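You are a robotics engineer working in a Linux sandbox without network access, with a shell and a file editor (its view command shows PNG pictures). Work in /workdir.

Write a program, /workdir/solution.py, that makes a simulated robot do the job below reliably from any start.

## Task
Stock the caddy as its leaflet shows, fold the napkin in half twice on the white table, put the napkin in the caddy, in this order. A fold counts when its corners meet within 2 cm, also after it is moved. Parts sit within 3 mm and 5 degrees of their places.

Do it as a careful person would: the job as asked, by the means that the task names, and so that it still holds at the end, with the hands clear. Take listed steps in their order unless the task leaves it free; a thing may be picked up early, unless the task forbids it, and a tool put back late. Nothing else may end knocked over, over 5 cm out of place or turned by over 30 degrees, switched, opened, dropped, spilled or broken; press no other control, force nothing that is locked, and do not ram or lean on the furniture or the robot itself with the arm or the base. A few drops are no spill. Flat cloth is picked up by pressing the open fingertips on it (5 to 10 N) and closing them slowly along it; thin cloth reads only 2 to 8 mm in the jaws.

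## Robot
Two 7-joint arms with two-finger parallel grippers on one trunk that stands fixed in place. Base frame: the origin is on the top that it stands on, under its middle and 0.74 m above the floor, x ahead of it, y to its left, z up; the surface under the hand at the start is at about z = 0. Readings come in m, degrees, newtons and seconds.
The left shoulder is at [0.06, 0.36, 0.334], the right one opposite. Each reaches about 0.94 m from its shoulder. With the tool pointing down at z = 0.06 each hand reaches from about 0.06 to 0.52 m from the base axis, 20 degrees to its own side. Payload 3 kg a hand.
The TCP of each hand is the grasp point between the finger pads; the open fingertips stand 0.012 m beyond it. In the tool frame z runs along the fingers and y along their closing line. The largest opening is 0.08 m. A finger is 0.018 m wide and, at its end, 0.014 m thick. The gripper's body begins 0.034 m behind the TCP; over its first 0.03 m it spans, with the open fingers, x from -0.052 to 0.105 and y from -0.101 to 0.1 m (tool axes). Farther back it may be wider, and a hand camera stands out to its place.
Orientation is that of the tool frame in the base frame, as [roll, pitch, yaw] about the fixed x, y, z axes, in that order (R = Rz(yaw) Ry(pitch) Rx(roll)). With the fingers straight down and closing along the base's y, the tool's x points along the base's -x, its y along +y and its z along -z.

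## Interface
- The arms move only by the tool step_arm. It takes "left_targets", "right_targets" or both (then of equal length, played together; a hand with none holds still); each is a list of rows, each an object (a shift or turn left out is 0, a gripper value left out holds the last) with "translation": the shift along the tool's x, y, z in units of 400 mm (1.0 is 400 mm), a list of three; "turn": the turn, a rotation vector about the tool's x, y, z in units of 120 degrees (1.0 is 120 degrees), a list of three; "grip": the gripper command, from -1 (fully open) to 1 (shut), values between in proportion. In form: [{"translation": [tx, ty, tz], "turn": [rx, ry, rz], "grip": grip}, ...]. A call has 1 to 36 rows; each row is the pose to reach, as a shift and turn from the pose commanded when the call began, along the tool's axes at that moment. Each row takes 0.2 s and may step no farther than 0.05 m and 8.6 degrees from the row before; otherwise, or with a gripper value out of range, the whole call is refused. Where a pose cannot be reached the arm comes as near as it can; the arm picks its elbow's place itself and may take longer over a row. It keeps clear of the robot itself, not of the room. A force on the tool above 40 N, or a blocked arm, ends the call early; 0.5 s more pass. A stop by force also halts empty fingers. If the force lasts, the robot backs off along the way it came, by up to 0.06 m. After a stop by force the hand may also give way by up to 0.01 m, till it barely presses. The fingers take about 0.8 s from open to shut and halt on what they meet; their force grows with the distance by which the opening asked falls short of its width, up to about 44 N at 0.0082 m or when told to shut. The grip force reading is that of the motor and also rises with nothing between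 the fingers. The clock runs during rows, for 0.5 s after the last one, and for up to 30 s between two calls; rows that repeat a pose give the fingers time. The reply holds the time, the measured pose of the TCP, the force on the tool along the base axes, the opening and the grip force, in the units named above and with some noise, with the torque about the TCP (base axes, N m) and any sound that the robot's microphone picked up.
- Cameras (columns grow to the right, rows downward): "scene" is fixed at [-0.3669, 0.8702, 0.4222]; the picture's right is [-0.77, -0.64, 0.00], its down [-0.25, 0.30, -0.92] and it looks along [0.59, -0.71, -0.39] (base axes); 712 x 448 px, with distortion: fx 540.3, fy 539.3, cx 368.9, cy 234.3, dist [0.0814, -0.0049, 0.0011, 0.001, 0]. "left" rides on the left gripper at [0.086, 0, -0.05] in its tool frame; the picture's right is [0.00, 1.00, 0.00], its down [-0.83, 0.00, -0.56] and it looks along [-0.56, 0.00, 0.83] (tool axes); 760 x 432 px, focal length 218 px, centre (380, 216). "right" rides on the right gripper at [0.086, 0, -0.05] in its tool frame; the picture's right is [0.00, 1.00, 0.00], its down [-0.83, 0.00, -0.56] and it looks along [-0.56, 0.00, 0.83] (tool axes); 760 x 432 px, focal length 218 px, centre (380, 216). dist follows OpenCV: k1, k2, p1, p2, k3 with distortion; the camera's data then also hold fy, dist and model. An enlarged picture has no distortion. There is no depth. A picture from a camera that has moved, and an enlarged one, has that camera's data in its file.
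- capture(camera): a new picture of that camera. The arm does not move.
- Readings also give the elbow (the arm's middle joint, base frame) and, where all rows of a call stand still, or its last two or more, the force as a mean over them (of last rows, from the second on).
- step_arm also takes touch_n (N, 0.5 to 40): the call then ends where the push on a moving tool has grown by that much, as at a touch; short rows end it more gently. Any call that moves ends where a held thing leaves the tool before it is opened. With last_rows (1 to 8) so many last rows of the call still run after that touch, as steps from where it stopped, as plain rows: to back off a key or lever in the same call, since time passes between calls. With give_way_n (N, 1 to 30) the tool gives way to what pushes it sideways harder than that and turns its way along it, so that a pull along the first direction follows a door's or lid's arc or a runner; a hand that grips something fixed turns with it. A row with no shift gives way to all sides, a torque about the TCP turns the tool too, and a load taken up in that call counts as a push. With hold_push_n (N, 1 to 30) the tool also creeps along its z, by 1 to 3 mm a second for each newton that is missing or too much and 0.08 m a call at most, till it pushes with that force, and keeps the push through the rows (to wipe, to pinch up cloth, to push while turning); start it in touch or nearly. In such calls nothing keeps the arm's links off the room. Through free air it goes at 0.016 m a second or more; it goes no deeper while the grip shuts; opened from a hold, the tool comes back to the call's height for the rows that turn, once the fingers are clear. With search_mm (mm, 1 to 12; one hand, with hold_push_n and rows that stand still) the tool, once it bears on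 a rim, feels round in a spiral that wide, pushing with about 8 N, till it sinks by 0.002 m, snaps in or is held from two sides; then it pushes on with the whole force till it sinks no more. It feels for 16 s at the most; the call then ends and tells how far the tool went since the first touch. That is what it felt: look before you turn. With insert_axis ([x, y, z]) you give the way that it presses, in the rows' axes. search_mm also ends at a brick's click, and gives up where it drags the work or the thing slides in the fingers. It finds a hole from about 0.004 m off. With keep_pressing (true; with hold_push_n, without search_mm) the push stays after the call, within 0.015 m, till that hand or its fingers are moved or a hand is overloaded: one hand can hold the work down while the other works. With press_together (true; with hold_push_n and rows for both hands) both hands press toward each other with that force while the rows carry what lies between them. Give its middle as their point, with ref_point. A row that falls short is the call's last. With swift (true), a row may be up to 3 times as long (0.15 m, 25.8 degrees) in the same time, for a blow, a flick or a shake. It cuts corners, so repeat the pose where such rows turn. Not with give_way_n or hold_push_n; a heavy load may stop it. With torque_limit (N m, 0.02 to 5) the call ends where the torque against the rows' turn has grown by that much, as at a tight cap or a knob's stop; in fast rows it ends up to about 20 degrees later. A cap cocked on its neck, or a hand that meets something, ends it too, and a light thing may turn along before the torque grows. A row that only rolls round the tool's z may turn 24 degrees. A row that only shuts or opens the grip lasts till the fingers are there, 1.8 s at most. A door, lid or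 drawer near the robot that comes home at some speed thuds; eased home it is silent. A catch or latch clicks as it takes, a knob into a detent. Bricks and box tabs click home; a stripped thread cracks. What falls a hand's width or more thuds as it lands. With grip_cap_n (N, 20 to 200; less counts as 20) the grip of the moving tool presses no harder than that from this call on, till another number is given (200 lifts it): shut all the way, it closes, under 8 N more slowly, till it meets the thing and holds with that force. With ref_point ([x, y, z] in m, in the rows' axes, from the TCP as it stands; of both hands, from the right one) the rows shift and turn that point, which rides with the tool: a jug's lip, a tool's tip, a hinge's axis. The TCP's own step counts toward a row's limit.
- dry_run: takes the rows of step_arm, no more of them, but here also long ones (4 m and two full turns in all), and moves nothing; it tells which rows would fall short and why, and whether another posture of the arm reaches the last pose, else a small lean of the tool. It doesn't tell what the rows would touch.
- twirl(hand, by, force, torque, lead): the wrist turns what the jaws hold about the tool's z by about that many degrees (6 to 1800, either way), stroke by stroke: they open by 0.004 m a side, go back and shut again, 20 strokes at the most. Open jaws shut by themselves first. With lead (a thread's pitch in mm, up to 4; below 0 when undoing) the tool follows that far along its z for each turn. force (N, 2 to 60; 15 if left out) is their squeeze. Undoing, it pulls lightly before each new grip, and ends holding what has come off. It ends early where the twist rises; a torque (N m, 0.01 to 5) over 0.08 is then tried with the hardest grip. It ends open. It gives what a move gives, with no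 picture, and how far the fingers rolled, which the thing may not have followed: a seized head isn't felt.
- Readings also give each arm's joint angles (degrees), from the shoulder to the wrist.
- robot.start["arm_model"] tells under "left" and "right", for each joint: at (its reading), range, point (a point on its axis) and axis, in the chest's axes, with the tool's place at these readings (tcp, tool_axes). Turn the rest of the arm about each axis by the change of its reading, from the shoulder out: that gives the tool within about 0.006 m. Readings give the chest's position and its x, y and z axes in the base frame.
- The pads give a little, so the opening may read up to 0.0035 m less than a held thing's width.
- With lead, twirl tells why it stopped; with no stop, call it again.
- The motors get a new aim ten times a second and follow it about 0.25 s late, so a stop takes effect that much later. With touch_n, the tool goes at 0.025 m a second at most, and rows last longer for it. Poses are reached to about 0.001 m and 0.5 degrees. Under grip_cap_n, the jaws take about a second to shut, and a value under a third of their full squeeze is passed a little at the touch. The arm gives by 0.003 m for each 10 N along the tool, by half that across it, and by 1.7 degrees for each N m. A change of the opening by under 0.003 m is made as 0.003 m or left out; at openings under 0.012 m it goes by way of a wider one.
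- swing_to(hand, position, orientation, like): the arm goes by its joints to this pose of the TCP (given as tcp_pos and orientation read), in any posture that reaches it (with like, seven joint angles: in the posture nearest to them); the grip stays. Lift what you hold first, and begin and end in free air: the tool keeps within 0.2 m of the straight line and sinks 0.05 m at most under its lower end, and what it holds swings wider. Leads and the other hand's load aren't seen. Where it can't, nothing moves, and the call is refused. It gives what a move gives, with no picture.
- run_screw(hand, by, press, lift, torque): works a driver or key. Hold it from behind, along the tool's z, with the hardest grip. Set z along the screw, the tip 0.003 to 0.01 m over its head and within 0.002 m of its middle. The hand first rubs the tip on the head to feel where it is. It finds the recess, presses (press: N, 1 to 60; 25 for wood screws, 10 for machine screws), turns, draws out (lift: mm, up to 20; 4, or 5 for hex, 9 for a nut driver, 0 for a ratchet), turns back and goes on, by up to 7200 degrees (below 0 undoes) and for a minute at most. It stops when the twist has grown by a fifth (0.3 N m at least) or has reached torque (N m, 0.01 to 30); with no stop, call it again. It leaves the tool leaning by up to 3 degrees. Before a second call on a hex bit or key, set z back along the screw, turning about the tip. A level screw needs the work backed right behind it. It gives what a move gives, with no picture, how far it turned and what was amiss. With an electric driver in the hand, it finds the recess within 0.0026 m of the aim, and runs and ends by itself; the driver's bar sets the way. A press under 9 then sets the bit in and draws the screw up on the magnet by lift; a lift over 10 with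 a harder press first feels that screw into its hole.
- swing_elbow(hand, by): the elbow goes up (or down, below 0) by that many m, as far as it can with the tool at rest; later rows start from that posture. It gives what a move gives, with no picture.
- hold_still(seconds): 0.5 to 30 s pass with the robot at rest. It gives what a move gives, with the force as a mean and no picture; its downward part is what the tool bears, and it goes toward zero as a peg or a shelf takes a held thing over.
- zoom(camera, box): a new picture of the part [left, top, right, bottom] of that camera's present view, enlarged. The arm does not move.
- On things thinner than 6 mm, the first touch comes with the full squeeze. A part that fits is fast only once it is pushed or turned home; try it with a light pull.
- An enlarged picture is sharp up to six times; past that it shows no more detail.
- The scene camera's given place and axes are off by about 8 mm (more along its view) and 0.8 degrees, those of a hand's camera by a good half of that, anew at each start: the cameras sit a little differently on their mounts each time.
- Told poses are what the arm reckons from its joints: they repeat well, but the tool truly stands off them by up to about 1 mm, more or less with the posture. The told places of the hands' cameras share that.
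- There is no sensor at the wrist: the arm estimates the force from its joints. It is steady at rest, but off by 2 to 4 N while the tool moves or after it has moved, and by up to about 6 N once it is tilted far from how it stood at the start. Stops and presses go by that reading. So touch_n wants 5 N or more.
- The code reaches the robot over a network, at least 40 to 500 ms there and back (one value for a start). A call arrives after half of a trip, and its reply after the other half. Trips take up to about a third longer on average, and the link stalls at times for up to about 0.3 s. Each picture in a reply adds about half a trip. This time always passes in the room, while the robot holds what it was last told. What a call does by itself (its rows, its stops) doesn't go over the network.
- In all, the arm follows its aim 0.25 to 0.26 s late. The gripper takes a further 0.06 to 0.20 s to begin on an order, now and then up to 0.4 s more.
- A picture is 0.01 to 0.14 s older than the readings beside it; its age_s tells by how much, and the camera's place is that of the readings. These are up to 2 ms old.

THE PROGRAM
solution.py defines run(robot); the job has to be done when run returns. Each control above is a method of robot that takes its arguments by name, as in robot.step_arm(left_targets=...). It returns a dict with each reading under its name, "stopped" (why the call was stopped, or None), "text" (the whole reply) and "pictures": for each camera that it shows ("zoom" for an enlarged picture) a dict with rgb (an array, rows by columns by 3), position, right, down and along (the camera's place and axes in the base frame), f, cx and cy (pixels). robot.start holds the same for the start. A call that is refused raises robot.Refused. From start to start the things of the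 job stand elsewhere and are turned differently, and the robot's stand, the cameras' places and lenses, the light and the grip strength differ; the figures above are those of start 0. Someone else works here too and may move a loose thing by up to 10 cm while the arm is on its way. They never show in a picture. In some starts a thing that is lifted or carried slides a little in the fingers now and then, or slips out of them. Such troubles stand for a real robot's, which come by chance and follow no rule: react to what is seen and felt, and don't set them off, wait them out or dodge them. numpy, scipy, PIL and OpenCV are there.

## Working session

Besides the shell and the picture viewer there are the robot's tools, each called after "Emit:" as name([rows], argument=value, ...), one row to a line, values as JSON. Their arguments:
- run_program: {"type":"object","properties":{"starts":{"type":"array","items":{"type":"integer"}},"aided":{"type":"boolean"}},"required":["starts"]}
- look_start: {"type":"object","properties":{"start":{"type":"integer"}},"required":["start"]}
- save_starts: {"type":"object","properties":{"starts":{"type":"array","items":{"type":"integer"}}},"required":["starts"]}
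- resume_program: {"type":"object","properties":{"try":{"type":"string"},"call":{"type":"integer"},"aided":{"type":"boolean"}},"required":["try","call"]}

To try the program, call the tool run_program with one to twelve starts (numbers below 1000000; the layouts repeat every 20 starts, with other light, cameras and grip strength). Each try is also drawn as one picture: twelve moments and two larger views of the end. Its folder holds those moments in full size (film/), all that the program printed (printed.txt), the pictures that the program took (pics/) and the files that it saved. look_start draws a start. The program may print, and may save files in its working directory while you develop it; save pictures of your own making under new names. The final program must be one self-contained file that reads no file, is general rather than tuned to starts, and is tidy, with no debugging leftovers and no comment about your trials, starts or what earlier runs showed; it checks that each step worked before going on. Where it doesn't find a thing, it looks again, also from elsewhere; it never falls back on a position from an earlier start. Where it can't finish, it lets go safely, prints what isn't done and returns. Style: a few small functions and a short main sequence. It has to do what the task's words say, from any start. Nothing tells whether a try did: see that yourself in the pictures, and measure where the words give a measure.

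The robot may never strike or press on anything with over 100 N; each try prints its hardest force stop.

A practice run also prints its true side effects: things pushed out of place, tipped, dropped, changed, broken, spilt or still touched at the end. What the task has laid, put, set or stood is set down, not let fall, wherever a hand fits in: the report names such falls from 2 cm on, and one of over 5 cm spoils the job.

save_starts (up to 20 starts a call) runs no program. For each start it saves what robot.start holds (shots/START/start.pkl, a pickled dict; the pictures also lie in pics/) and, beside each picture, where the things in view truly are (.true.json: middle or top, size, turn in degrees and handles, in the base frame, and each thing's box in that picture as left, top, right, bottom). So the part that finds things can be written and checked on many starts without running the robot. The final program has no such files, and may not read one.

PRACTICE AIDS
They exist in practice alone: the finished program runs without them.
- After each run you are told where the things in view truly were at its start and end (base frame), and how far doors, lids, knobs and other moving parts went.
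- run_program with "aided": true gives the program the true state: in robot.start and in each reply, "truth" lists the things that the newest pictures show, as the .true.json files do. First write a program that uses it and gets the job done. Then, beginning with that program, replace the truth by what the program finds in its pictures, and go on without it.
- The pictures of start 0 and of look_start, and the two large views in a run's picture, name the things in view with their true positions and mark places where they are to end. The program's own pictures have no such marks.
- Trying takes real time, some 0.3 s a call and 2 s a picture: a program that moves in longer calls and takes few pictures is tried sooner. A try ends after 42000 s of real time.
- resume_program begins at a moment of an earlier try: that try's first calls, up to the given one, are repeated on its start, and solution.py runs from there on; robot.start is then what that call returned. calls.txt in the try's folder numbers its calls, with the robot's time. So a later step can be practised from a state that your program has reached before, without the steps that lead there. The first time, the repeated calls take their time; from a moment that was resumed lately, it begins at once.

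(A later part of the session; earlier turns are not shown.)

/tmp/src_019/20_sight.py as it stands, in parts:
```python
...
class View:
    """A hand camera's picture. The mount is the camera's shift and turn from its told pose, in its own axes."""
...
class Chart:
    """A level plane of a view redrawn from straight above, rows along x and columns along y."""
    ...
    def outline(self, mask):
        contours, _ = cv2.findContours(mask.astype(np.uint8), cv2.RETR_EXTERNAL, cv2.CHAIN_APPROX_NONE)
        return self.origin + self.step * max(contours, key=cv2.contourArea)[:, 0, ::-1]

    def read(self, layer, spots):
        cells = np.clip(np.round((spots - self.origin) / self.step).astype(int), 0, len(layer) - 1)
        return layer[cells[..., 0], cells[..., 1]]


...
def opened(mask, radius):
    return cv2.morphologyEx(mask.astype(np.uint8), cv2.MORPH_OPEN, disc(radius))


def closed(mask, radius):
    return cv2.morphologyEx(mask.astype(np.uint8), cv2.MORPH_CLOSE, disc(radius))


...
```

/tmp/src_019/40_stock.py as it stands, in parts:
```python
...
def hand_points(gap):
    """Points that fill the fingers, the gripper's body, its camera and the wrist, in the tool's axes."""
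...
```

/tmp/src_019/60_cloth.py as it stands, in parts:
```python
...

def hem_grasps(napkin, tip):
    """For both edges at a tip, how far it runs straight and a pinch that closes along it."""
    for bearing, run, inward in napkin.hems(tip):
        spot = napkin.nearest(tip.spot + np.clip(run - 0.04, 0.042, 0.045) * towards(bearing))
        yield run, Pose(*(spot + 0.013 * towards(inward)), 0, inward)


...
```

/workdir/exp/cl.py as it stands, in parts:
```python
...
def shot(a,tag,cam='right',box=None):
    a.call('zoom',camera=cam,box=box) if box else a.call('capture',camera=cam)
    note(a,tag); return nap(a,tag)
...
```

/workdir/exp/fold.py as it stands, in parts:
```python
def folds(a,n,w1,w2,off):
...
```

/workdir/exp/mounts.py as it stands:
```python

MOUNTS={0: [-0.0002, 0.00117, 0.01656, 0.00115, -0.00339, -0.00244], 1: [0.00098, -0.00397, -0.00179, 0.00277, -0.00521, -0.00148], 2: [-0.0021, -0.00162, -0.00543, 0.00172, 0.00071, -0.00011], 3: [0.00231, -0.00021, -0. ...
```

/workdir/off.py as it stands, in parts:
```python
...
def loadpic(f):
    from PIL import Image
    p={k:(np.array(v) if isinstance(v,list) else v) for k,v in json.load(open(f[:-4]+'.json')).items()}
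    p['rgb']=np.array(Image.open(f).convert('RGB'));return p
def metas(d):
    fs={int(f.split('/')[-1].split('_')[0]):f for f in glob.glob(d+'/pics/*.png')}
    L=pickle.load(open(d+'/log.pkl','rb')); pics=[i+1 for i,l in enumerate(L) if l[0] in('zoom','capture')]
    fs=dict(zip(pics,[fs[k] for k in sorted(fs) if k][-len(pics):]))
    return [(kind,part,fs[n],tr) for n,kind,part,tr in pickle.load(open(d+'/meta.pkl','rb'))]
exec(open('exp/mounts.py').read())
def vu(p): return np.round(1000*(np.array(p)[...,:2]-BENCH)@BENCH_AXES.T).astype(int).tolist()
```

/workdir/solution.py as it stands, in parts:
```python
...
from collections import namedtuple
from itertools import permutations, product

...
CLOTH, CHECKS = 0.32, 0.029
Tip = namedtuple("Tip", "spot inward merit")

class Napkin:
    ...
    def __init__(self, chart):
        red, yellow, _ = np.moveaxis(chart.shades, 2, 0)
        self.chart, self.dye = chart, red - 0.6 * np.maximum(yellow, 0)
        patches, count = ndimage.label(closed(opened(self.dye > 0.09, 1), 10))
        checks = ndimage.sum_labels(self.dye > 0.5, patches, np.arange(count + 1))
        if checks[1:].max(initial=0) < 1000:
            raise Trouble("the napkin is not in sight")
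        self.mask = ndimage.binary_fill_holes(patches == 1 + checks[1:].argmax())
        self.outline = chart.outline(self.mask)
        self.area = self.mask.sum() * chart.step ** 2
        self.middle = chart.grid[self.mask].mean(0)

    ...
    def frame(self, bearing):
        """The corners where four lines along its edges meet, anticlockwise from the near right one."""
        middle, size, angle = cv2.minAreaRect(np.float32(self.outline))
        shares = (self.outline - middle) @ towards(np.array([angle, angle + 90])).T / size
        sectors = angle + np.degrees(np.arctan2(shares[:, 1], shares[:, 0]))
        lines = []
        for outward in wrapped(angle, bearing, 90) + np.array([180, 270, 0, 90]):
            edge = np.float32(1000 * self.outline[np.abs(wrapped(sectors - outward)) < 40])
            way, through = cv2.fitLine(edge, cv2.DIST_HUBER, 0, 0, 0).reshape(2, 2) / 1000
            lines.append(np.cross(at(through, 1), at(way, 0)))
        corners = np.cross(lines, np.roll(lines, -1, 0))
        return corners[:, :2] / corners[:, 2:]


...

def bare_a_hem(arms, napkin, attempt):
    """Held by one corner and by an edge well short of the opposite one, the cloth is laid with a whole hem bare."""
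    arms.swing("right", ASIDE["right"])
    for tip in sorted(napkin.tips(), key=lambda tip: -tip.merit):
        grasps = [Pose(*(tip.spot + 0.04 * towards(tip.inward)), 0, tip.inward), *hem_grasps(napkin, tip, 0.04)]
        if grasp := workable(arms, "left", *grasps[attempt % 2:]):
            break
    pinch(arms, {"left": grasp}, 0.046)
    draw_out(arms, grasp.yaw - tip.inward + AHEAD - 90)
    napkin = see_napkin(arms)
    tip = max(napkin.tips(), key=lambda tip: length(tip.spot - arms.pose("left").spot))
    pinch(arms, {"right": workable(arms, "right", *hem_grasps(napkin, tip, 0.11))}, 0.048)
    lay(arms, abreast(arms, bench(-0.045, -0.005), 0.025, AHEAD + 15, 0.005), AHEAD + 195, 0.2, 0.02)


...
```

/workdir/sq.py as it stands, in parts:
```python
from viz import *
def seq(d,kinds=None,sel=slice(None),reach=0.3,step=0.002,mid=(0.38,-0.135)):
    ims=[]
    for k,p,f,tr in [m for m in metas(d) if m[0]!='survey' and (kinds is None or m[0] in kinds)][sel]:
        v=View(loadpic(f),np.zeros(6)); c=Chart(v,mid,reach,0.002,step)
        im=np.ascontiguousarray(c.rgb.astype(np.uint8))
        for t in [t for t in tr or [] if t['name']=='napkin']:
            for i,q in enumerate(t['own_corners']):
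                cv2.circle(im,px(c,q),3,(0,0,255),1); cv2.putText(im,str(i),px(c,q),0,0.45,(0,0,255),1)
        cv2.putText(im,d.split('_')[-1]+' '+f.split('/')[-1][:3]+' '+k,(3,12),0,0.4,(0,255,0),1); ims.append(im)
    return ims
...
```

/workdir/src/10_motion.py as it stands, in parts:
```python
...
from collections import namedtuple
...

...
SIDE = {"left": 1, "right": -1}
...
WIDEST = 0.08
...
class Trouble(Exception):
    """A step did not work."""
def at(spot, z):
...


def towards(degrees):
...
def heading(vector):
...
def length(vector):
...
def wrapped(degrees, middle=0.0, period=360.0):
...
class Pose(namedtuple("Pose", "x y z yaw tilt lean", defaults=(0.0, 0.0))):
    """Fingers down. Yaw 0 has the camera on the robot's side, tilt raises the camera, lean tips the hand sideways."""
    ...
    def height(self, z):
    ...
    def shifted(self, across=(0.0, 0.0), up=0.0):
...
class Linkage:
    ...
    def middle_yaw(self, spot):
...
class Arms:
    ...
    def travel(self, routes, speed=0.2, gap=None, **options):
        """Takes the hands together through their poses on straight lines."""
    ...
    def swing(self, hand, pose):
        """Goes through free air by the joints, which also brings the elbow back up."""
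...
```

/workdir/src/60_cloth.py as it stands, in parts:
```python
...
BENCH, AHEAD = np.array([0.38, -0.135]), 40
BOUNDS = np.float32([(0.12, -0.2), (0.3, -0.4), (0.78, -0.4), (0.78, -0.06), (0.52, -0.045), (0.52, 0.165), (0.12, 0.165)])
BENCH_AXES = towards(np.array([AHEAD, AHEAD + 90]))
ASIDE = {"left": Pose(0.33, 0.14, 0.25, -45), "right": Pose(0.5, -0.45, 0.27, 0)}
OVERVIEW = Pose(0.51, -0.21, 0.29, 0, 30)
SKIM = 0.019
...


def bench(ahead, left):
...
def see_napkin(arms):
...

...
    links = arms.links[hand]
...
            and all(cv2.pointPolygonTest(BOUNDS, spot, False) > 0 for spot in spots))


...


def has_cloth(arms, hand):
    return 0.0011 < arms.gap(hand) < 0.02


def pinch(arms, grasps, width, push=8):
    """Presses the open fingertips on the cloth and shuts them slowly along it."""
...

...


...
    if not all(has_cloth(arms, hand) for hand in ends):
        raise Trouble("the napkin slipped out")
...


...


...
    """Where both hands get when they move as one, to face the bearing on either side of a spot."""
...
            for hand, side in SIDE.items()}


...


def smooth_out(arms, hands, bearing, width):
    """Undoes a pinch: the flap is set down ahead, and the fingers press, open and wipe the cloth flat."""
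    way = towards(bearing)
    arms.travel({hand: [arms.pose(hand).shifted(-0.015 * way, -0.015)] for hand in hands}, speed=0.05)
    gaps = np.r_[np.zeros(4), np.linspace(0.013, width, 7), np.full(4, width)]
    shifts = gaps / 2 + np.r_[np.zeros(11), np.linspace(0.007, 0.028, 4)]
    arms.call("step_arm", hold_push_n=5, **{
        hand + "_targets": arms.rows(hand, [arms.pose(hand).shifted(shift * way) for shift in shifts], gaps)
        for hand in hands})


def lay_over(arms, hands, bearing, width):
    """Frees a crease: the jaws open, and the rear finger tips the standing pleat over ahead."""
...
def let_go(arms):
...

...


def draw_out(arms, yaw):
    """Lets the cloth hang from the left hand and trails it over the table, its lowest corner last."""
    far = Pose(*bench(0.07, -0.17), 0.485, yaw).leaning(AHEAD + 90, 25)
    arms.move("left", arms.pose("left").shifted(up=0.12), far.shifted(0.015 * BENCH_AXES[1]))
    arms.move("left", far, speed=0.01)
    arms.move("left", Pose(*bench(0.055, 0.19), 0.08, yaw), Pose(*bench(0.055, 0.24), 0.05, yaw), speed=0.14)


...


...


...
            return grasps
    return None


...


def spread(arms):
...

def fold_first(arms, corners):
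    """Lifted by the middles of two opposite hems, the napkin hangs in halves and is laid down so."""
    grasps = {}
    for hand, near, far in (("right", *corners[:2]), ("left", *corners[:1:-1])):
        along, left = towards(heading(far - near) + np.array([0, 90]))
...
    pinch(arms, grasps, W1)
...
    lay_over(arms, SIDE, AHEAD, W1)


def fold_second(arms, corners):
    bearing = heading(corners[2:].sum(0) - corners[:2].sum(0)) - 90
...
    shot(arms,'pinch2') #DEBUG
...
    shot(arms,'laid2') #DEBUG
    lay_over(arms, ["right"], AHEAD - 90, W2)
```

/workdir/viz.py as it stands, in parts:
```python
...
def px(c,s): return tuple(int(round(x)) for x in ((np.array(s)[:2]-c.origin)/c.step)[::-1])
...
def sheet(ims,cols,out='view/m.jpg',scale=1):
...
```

View /workdir/view/m.jpg

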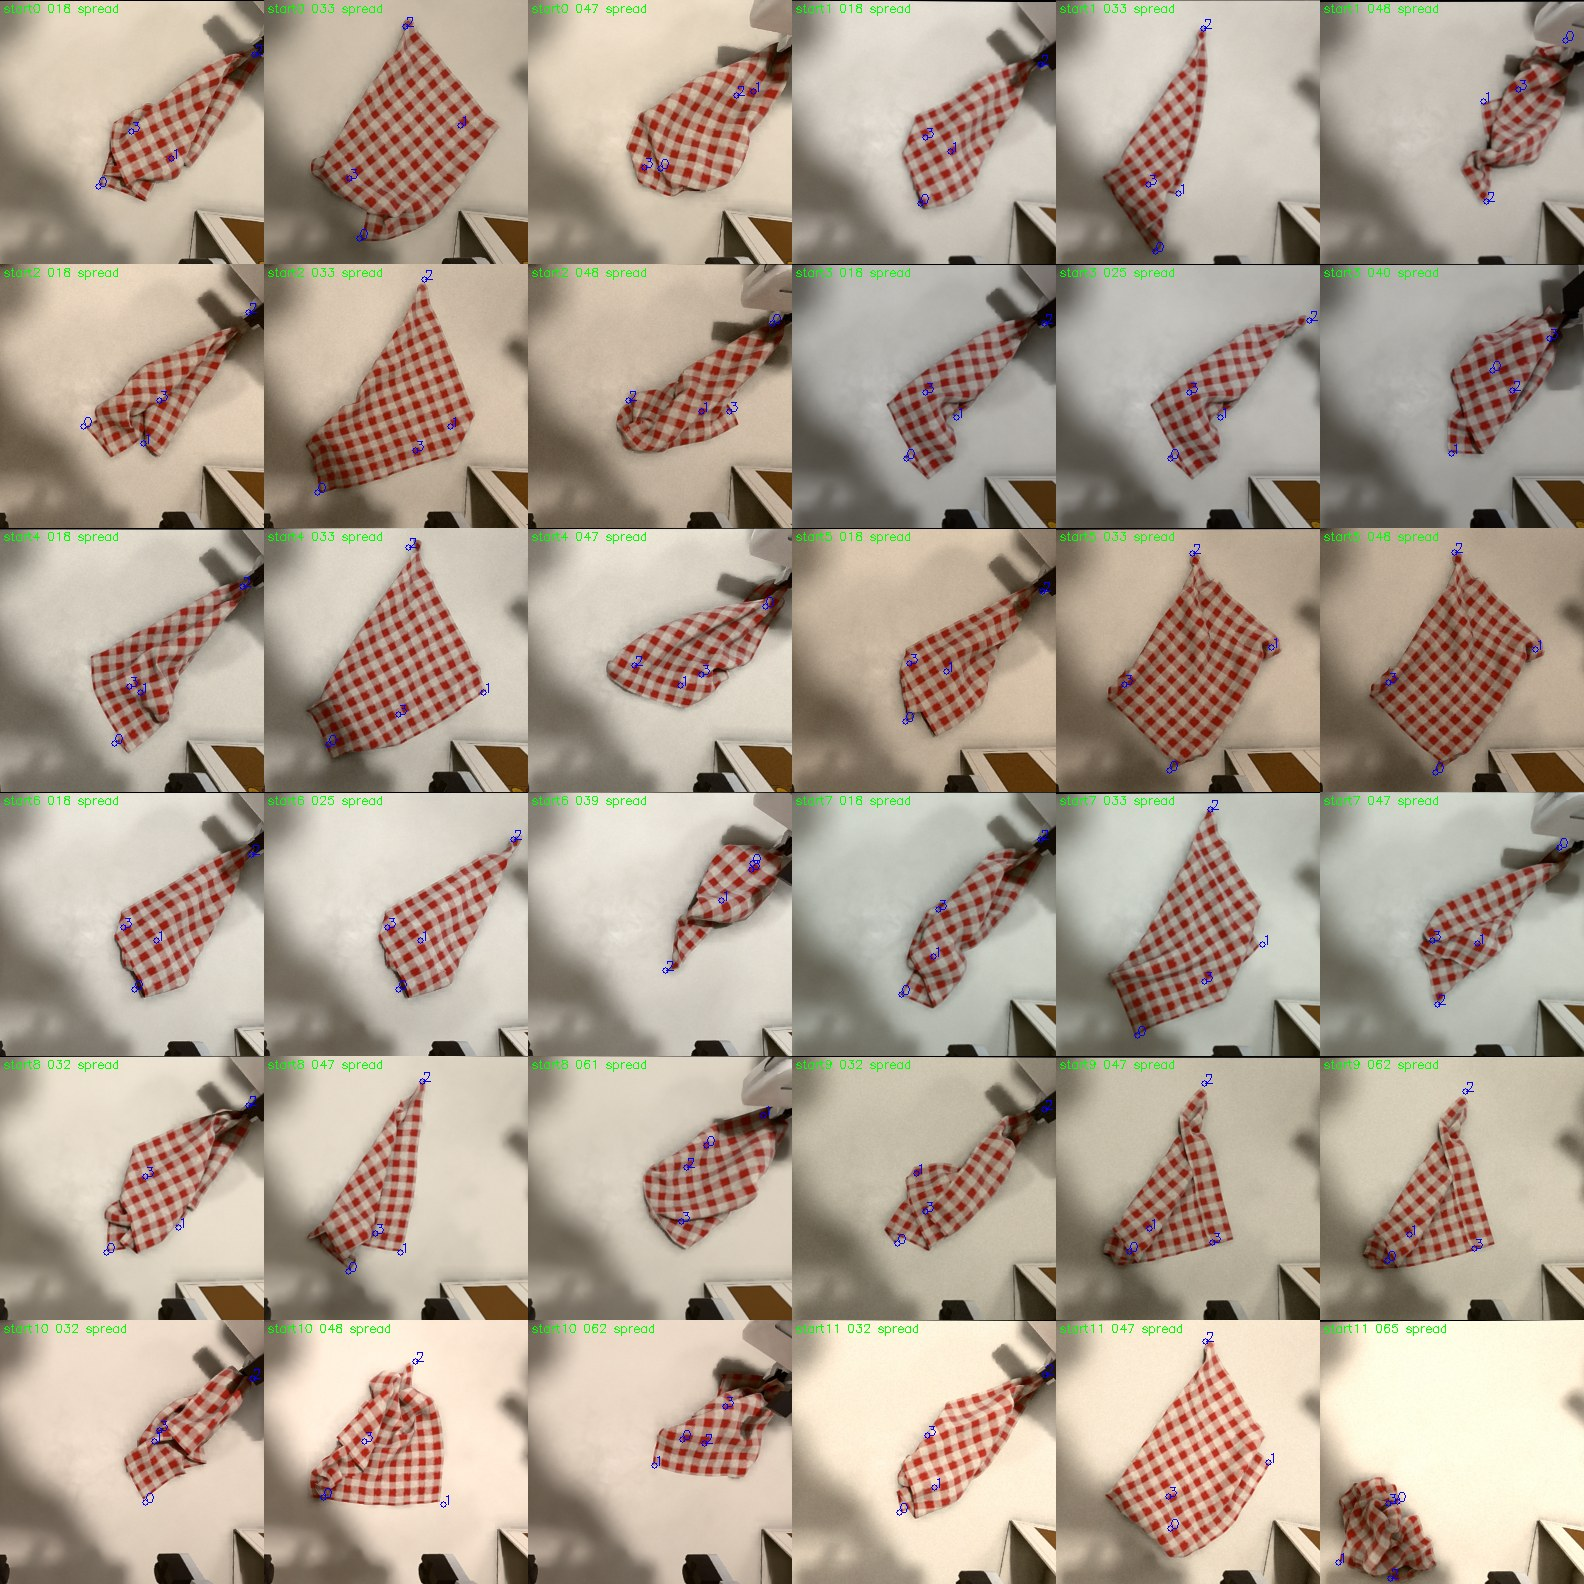

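```bash
cd /workdir
python3 - <<'E'
s=open('exp/mounts.py').read(); exec(s)
M=dict(MOUNTS) if isinstance(MOUNTS,dict) else dict(enumerate(MOUNTS))
M.update({10:[-0.00187, 0.00508, -0.00901, -0.00423, -0.00326, -0.00097],11:[-0.00053, 0.00044, 0.00325, -0.00139, 0.00224, 0.00067],8:[-0.00114, 0.00196, -0.00497, -0.00146, 0.00287, 0.00224],9:[0.00373, 0.00048, -0.00663, 0.00049, -0.00075, -3e-05]})
open('exp/mounts.py','w').write('\nMOUNTS='+repr(M)+'\n')
s=open('src/10_motion.py').read().replace("from itertools import permutations, product","from itertools import product")
open('src/10_motion.py','w').write(s)
E
cat > src/50_clothsight.py <<'E'


# ---------------------------------------------------------------- seeing the napkin

CLOTH, CHECKS = 0.32, 0.029
Edge = namedtuple("Edge", "spot inward merit")


class Napkin:
    """The checked cloth as it lies in a chart. Its outline runs anticlockwise."""

    def __init__(self, chart):
        red, yellow, _ = np.moveaxis(chart.shades, 2, 0)
        self.chart, dye = chart, red - 0.6 * np.maximum(yellow, 0)
        patches, count = ndimage.label(closed(opened(dye > 0.09, 1), 10))
        checks = ndimage.sum_labels(dye > 0.5, patches, np.arange(count + 1))
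        if checks[1:].max(initial=0) < 1000:
            raise Trouble("the napkin is not in sight")
        self.mask = ndimage.binary_fill_holes(patches == 1 + checks[1:].argmax())
        self.outline = chart.outline(self.mask)[::-1]
        self.spots, self.shade = chart.grid[self.mask], chart.logs[self.mask][:, 1]
        self.area, self.middle = len(self.spots) * chart.step ** 2, self.spots.mean(0)

    def nearest(self, spots):
        return self.outline[length(self.outline - spots[..., None, :]).argmin(-1)]

    def weave(self, spot, bearing):
        """How clearly the checks near a spot run along and across the bearing, as they do along a hem."""
        near = length(self.spots - spot) < 0.045
        spots, shade = self.spots[near][::3], self.shade[near][::3]
        bearings = bearing + np.arange(-9, 10, 3)
        waves = [np.exp(2j * np.pi / CHECKS * spots @ towards(bearings + side).T) for side in (0, 90)]
        return np.abs((shade - shade.mean()) @ waves).min(0).max() / (len(shade) * shade.std())

    def tips(self):
        """The outline's sharp points. The merit is high at the cloth's own corners."""
        around = towards(np.arange(0, 360, 5)) * np.array([0.02, 0.028, 0.036])[:, None, None]
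        covered = self.chart.read(self.mask, self.outline[:, None, None] + around)
        angles = 360 * covered.mean((1, 2))
        tips = []
        for index in np.argsort(angles)[:np.sum(angles < 150)]:
            spot, inward = self.outline[index], heading(around[covered[index]].sum(0))
            if all(length(spot - tip.spot) > 0.03 for tip in tips):
                tips.append(Edge(spot, inward, self.weave(spot, inward + 45) - abs(angles[index] - 88) / 150))
        return tips

    def edges(self):
        """Spots all along the outline. The merit is high at hems and low at folds."""
        chords = np.roll(self.outline, -30, 0) - np.roll(self.outline, 30, 0)
        return [Edge(spot, heading(chord) + 90, self.weave(spot, heading(chord)))
                for spot, chord in zip(self.outline[::8], chords[::8])]

    def sides(self):
        """Both ends of each straight stretch of the outline, the longest first."""
        ends = cv2.approxPolyDP(np.float32(self.outline), 0.018, True)[:, 0].astype(float)
        return sorted(zip(ends, np.roll(ends, -1, 0)), key=lambda side: -length(side[1] - side[0]))

    def bears(self, grasp):
        """Whether both fingertips would stand on cloth."""
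        pads = np.array(list(product((-0.007, 0.007), (-0.029, -0.02, 0.02, 0.029))))
        return self.chart.read(self.mask, grasp.spot + pads @ towards(grasp.yaw + np.array([0, 90]))).all()

    def frame(self, bearing):
        """The corners where four lines along its edges meet, anticlockwise from the near right one."""
        middle, size, angle = cv2.minAreaRect(np.float32(self.outline))
        shares = (self.outline - middle) @ towards(np.array([angle, angle + 90])).T / size
        sectors = angle + heading(shares.T)
        lines = []
        for outward in wrapped(angle, bearing, 90) + np.array([180, 270, 0, 90]):
            edge = np.float32(1000 * self.outline[np.abs(wrapped(sectors - outward)) < 40])
            way, through = cv2.fitLine(edge, cv2.DIST_HUBER, 0, 0, 0).reshape(2, 2) / 1000
            lines.append(np.cross(at(through, 1), at(way, 0)))
        corners = np.cross(lines, np.roll(lines, -1, 0))
        return corners[:, :2] / corners[:, 2:]
E
python3 - <<'E'
s=open('src/60_cloth.py').read()
a=s.index('def workable'); b=s.index('def has_cloth')
s=s[:a]+'''def workable(arms, hand, grasp):
    """Whether the hand has room for a pinch. Near its own shoulder an arm cannot press lightly."""
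    links = arms.links[hand]
    spots = (grasp.place + grasp.turn.apply(OPEN_HAND))[:, :2]
    return (0.395 < length(grasp.spot - links.shoulder) < 0.76
            and abs(wrapped(grasp.yaw - links.middle_yaw(grasp.spot))) < 158
            and all(cv2.pointPolygonTest(BOUNDS, spot, False) > 0 for spot in spots))


def first_workable(arms, hand, napkin, grasps):
    return next((grasp for grasp in grasps if napkin.bears(grasp) and workable(arms, hand, grasp)), None)


'''+s[b:]
s=s.replace("SKIM = 0.019\n","SKIM = 0.019\nOPEN_HAND = hand_points(WIDEST)\n")
a=s.index('def lay(arms'); b=s.index('def smooth_out')
s=s[:a]+'''def lift(arms, poses):
    arms.travel({hand: [arms.pose(hand).shifted(up=0.05), pose] for hand, pose in poses.items()}, speed=0.15)


def lay(arms, ends, bearing, hang, lead):
    """Trails cloth that hangs so far below the fingers onto the table behind them."""
    if not all(has_cloth(arms, hand) for hand in ends):
        raise Trouble("the napkin slipped out")
    steps = [(hang + lead, hang + 0.015), (hang - 0.035, hang - 0.04), (0.02, 0.012), (0, 0)]
    arms.travel({hand: [end.shifted(-back * towards(bearing), up) for back, up in steps]
                 for hand, end in ends.items()}, speed=0.13)


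def span(arms):
    return length(arms.pose("left").place - arms.pose("right").place)


def abreast(arms, middle, z, bearing, apart):
    """Where both hands get when they move as one, to face the bearing on either side of a spot."""
    turn = wrapped(bearing + 90 - heading(arms.pose("left").spot - arms.pose("right").spot))
    return {hand: Pose(*(middle + side * apart / 2 * towards(bearing + 90)), z, arms.pose(hand).yaw + turn)
            for hand, side in SIDE.items()}


def lay_taut(arms):
    """Lifts the cloth with both hands, pulls it taut between them and draws it towards the robot."""
    aloft = bench(0.05, 0), 0.36, AHEAD
    lift(arms, abreast(arms, *aloft, max(span(arms) - 0.015, 0.2)))
    arms.travel({hand: [pose] for hand, pose in abreast(arms, *aloft, 0.44).items()}, speed=0.02, touch_n=5)
    print('   taut %.3f'%span(arms),[round(float(arms.now[h+'_ft_force'][:2]@BENCH_AXES[1])) for h in SIDE]) #DEBUG
    apart = span(arms) - 0.007
    slant = np.interp(apart, (0.3, 0.39), (0, 1))
    bearing, hang = AHEAD + 15 * slant, 0.265 - 0.05 * slant
    lay(arms, abreast(arms, bench(0.145 - hang + 0.02 * slant, 0), 0.022, bearing, apart), bearing + 180, hang, 0.015)
    lay_over(arms, SIDE, bearing + 180, 0.02)


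'''+s[b:]
a=s.index('def hem_grasps'); b=s.index('def draw_out')
s=s[:a]+'''def edge_grasps(edges, score):
    """Pinches that close along the outline, either way round, the best first."""
    return [Pose(*(edge.spot + 0.015 * towards(edge.inward)), 0, edge.inward + turn)
            for edge in sorted(edges, key=score, reverse=True) for turn in (0, 180)]


'''+s[b:]
a=s.index('def bare_a_hem'); b=s.index('def fold_first')
s=s[:a]+'''def first_hold(arms, napkin, attempt):
    """A corner for the left hand or, every other time, an outlying piece of hem."""
    corners = [Pose(*(tip.spot + 0.04 * towards(tip.inward)), 0, tip.inward)
               for tip in sorted(napkin.tips(), key=lambda tip: -tip.merit) if tip.merit > 0.3 and attempt % 2 == 0]
    hems = edge_grasps(napkin.edges(), lambda edge: edge.merit + 2 * length(edge.spot - napkin.middle))
    return first_workable(arms, "left", napkin, corners + hems)


def second_hold(arms, napkin):
    """A piece of hem far from the left hand but short of the farthest corner, so that the halves hang unevenly."""
    held = arms.pose("left").spot
    best = length(napkin.outline - held).max() - 0.055
    far = [edge for edge in napkin.edges() if length(edge.spot - held) > 0.275]
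    return first_workable(arms, "right", napkin,
                          edge_grasps(far, lambda edge: edge.merit - 3 * max(length(edge.spot - held) - best, 0)))


def side_holds(arms, napkin):
    """A pinch for each hand at the ends of a long straight side that faces away from the robot, if there is one."""
    for right, left in napkin.sides():
        bearing, grasps = heading(left - right), {}
        for hand, end in (("right", right), ("left", left)):
            spots = napkin.nearest(end - SIDE[hand] * np.arange(0.016, 0.12, 0.004)[:, None] * towards(bearing))
            grasps[hand] = first_workable(arms, hand, napkin, [
                Pose(*(spot + 0.034 * towards(bearing + 90)), 0, bearing - 180) for spot in spots])
        if (all(grasps.values()) and abs(wrapped(bearing - AHEAD - 80)) < 40
                and length(grasps["left"].spot - grasps["right"].spot) > 0.19):
            return grasps
    return None


def shape(napkin, ahead, across, blunt):
    """The napkin's corners, if it lies as a rectangle with its sides in those ranges, else None."""
    corners = napkin.frame(AHEAD)
    sides, (least, most) = length(np.roll(corners, -1, 0) - corners), np.transpose([ahead, across] * 2)
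    missing = length(napkin.nearest(corners) - corners)
    if (sides>least-0.05).all(): print('   shape',np.round(1000*sides).astype(int).tolist(),np.round(1000*missing).astype(int).tolist()) #DEBUG
    return corners if np.all((least < sides) & (sides < most) & (missing < blunt)) else None


def spread(arms):
    retaken = False
    for attempt in range(10):
        napkin = see_napkin(arms)
        corners = shape(napkin, (0.255, 0.335), (0.3, 0.34), (0.035, 0.015, 0.015, 0.035))
        if corners is not None:
            return corners
        print('   A%.2f'%(napkin.area/CLOTH**2)) #DEBUG
        if arms.now['time_s']>GIVE_UP: raise RuntimeError('no spread') #DEBUG
        doubled = retaken and napkin.area < 0.6 * CLOTH ** 2
        grasps = None if doubled else side_holds(arms, napkin)
        retaken = False
        try:
            if grasps:
                pinch(arms, grasps, 0.046)
                retaken = True
            else:
                arms.swing("right", ASIDE["right"])
                pinch(arms, {"left": first_hold(arms, napkin, attempt)}, 0.046)
                draw_out(arms, AHEAD - 90)
                pinch(arms, {"right": second_hold(arms, see_napkin(arms))}, 0.048)
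            lay_taut(arms)
        except Trouble as trouble:
            print('TROUBLE',trouble) #DEBUG
        let_go(arms)
    raise Trouble("the napkin would not lie open")


'''+s[b:]
a=s.index('def fold_first')
s=s[:a]+'''def fold_first(arms, corners):
    """Lifted by the middles of two opposite hems, the napkin hangs in halves and is laid down so."""
    grasps = {}
    for hand, near, far in (("right", *corners[:2]), ("left", *corners[:1:-1])):
        along, left = towards(heading(far - near) + np.array([0, 90]))
        grasps[hand] = Pose(*(far - (CLOTH / 2 + 0.001) * along - SIDE[hand] * INSET * left), 0, heading(-left))
    print('   radial %.3f'%length(grasps['right'].spot-arms.links['right'].shoulder)) #DEBUG
    pinch(arms, grasps, W1)
    hang, apart = (CLOTH - W1) / 2, span(arms) + 0.003
    lift(arms, abreast(arms, bench(-0.03, -0.015), hang + 0.05, AHEAD, apart))
    lay(arms, abreast(arms, bench(hang - 0.01, -0.03), 0.022, AHEAD, apart), AHEAD, hang, 0.04)
    lay_over(arms, SIDE, AHEAD, W1)


def fold_second(arms, corners):
    bearing = heading(corners[2:].sum(0) - corners[:2].sum(0)) - 90
    pinch(arms, {"right": Pose(*(corners.mean(0) - OFF * towards(bearing)), 0, bearing)}, W2)
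    shot(arms,'pinch2') #DEBUG
    hang = (CLOTH - W2) / 2 + 0.01
    lift(arms, {"right": arms.pose("right").height(hang + 0.05)})
    lay(arms, {"right": Pose(*bench(0.075 - OFF, -0.12), 0.022, AHEAD)}, AHEAD - 90, hang, 0.04)
    shot(arms,'laid2') #DEBUG
    lay_over(arms, ["right"], AHEAD - 90, W2)
'''
open('src/60_cloth.py','w').write(s)
E
cat >> sq.py <<'E'
def drawg(im,c,g,col):
    if g is None: return
    a,b=towards(g.yaw+90)*0.03,towards(g.yaw+180)*0.025
    cv2.line(im,px(c,g.spot-a),px(c,g.spot+a),col,5); cv2.line(im,px(c,g.spot),px(c,g.spot+b),col,2)
def napof(d,i,s=None):
    k,p,f,tr=[m for m in metas(d) if m[0]!='survey'][i]
    return Napkin(Chart(View(loadpic(f),np.array(MOUNTS.get(int(d.split('start')[1]),[0]*6),float)),BENCH,0.3,0.002))
E
cat > /tmp/a.py <<'E'
from sq import *
class A:
    links=LK
    def pose(h): return Pose(*bench(0.055,0.24),0.05,-50)
ims=[]
for d,i,kind in [(f'runs/020_start{s}',1,'c') for s in range(12)]+[(f'runs/020_start{s}',2,'t') for s in (0,1,2,4,5,7,8,9,10,11)]+[(f'runs/019_start{s}',j,'t') for s,j in ((1,4),(4,3))]:
    n=napof(d,i); c=n.chart; im=np.ascontiguousarray(c.rgb.astype(np.uint8)); t=time.time()
    if kind=='c': drawg(im,c,second_hold(A,n),(0,0,255))
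    else:
        cv2.polylines(im,[np.array([px(c,s) for s in cv2.approxPolyDP(np.float32(n.outline), 0.018, True)[:, 0]])],True,(0,160,0),2)
        G=side_holds(A,n)
        for g in (G or {}).values(): drawg(im,c,g,(0,0,255))
        if not G: drawg(im,c,first_hold(A,n,1),(0,255,0))
    ims.append(im[60:560,100:600])
print(time.time()-t)
sheet(ims,6,scale=0.5)
E
rm -f view/m.jpg; python3 - < /tmp/a.py
```

```text
0.2046678066253662
```

View /workdir/view/m.jpg

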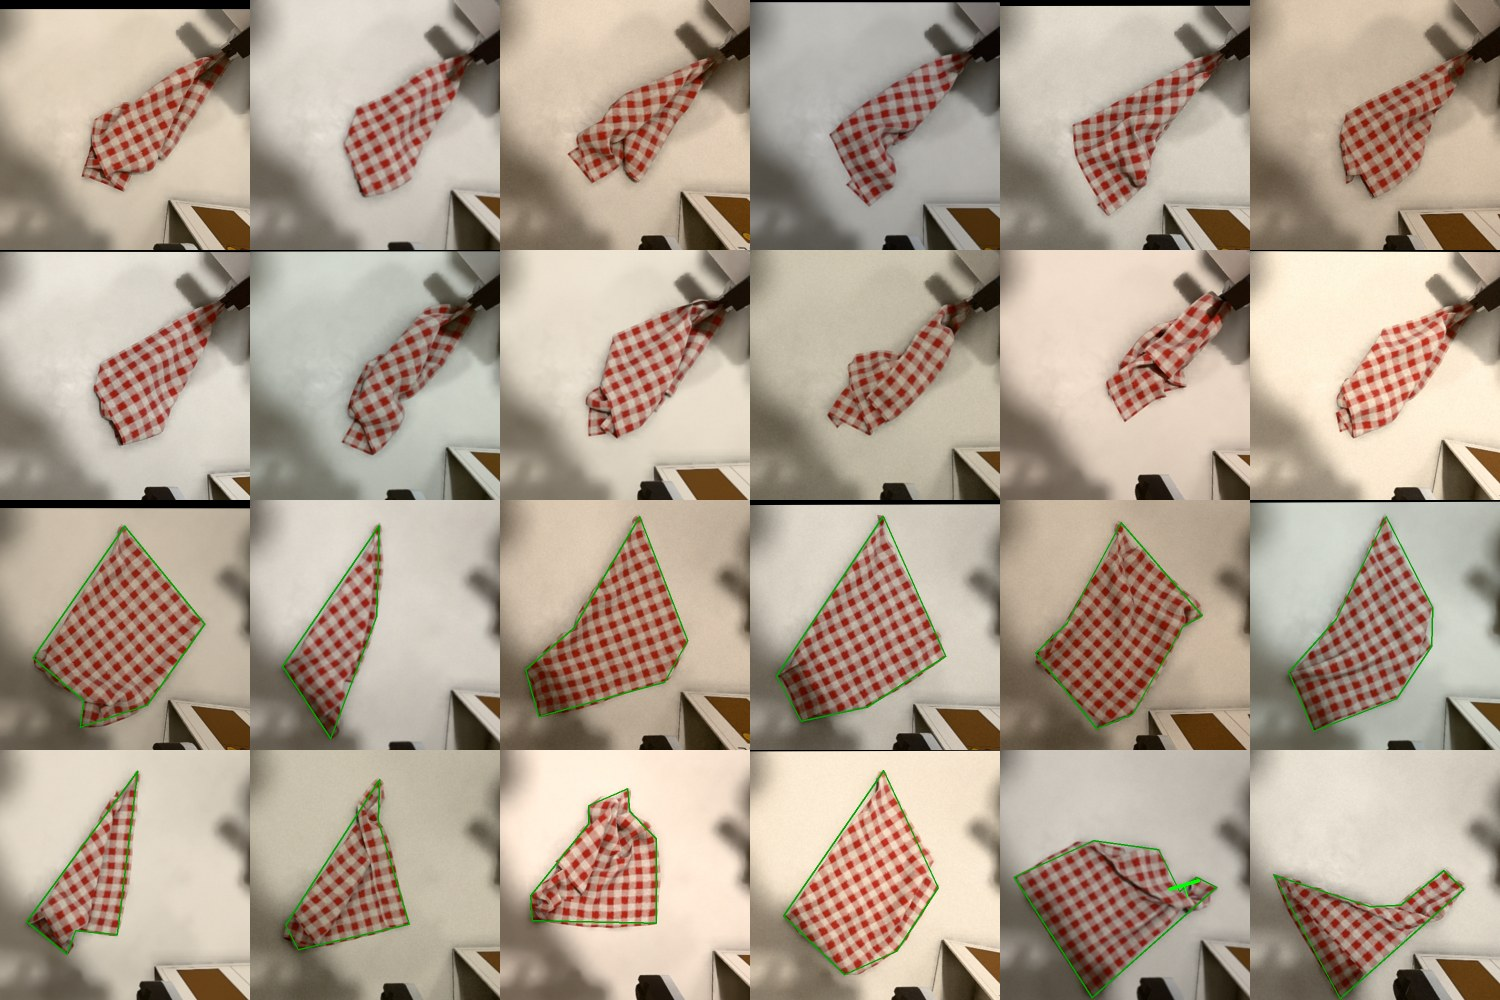

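```bash
cd /workdir && ls && wc -l src/*.py exp/*.py
```

```text
__pycache__
build.sh
cs.sh
dry.py
ev.sh
exp
jl.py
kin.py
mont.py
off.py
pics
pr.sh
runs
sh.sh
shots
solution.py
sq.py
src
st.py
start0
tools_truth.py
view
viz.py
  210 src/10_motion.py
   79 src/20_sight.py
   52 src/30_parts.py
  106 src/35_partsight.py
  156 src/40_stock.py
   74 src/50_clothsight.py
  233 src/60_cloth.py
   27 exp/cl.py
   46 exp/dev.py
   60 exp/e12.py
   21 exp/e14.py
   23 exp/e15.py
   24 exp/e16.py
   22 exp/e17.py
   17 exp/fold.py
    2 exp/mounts.py
 1152 total
```

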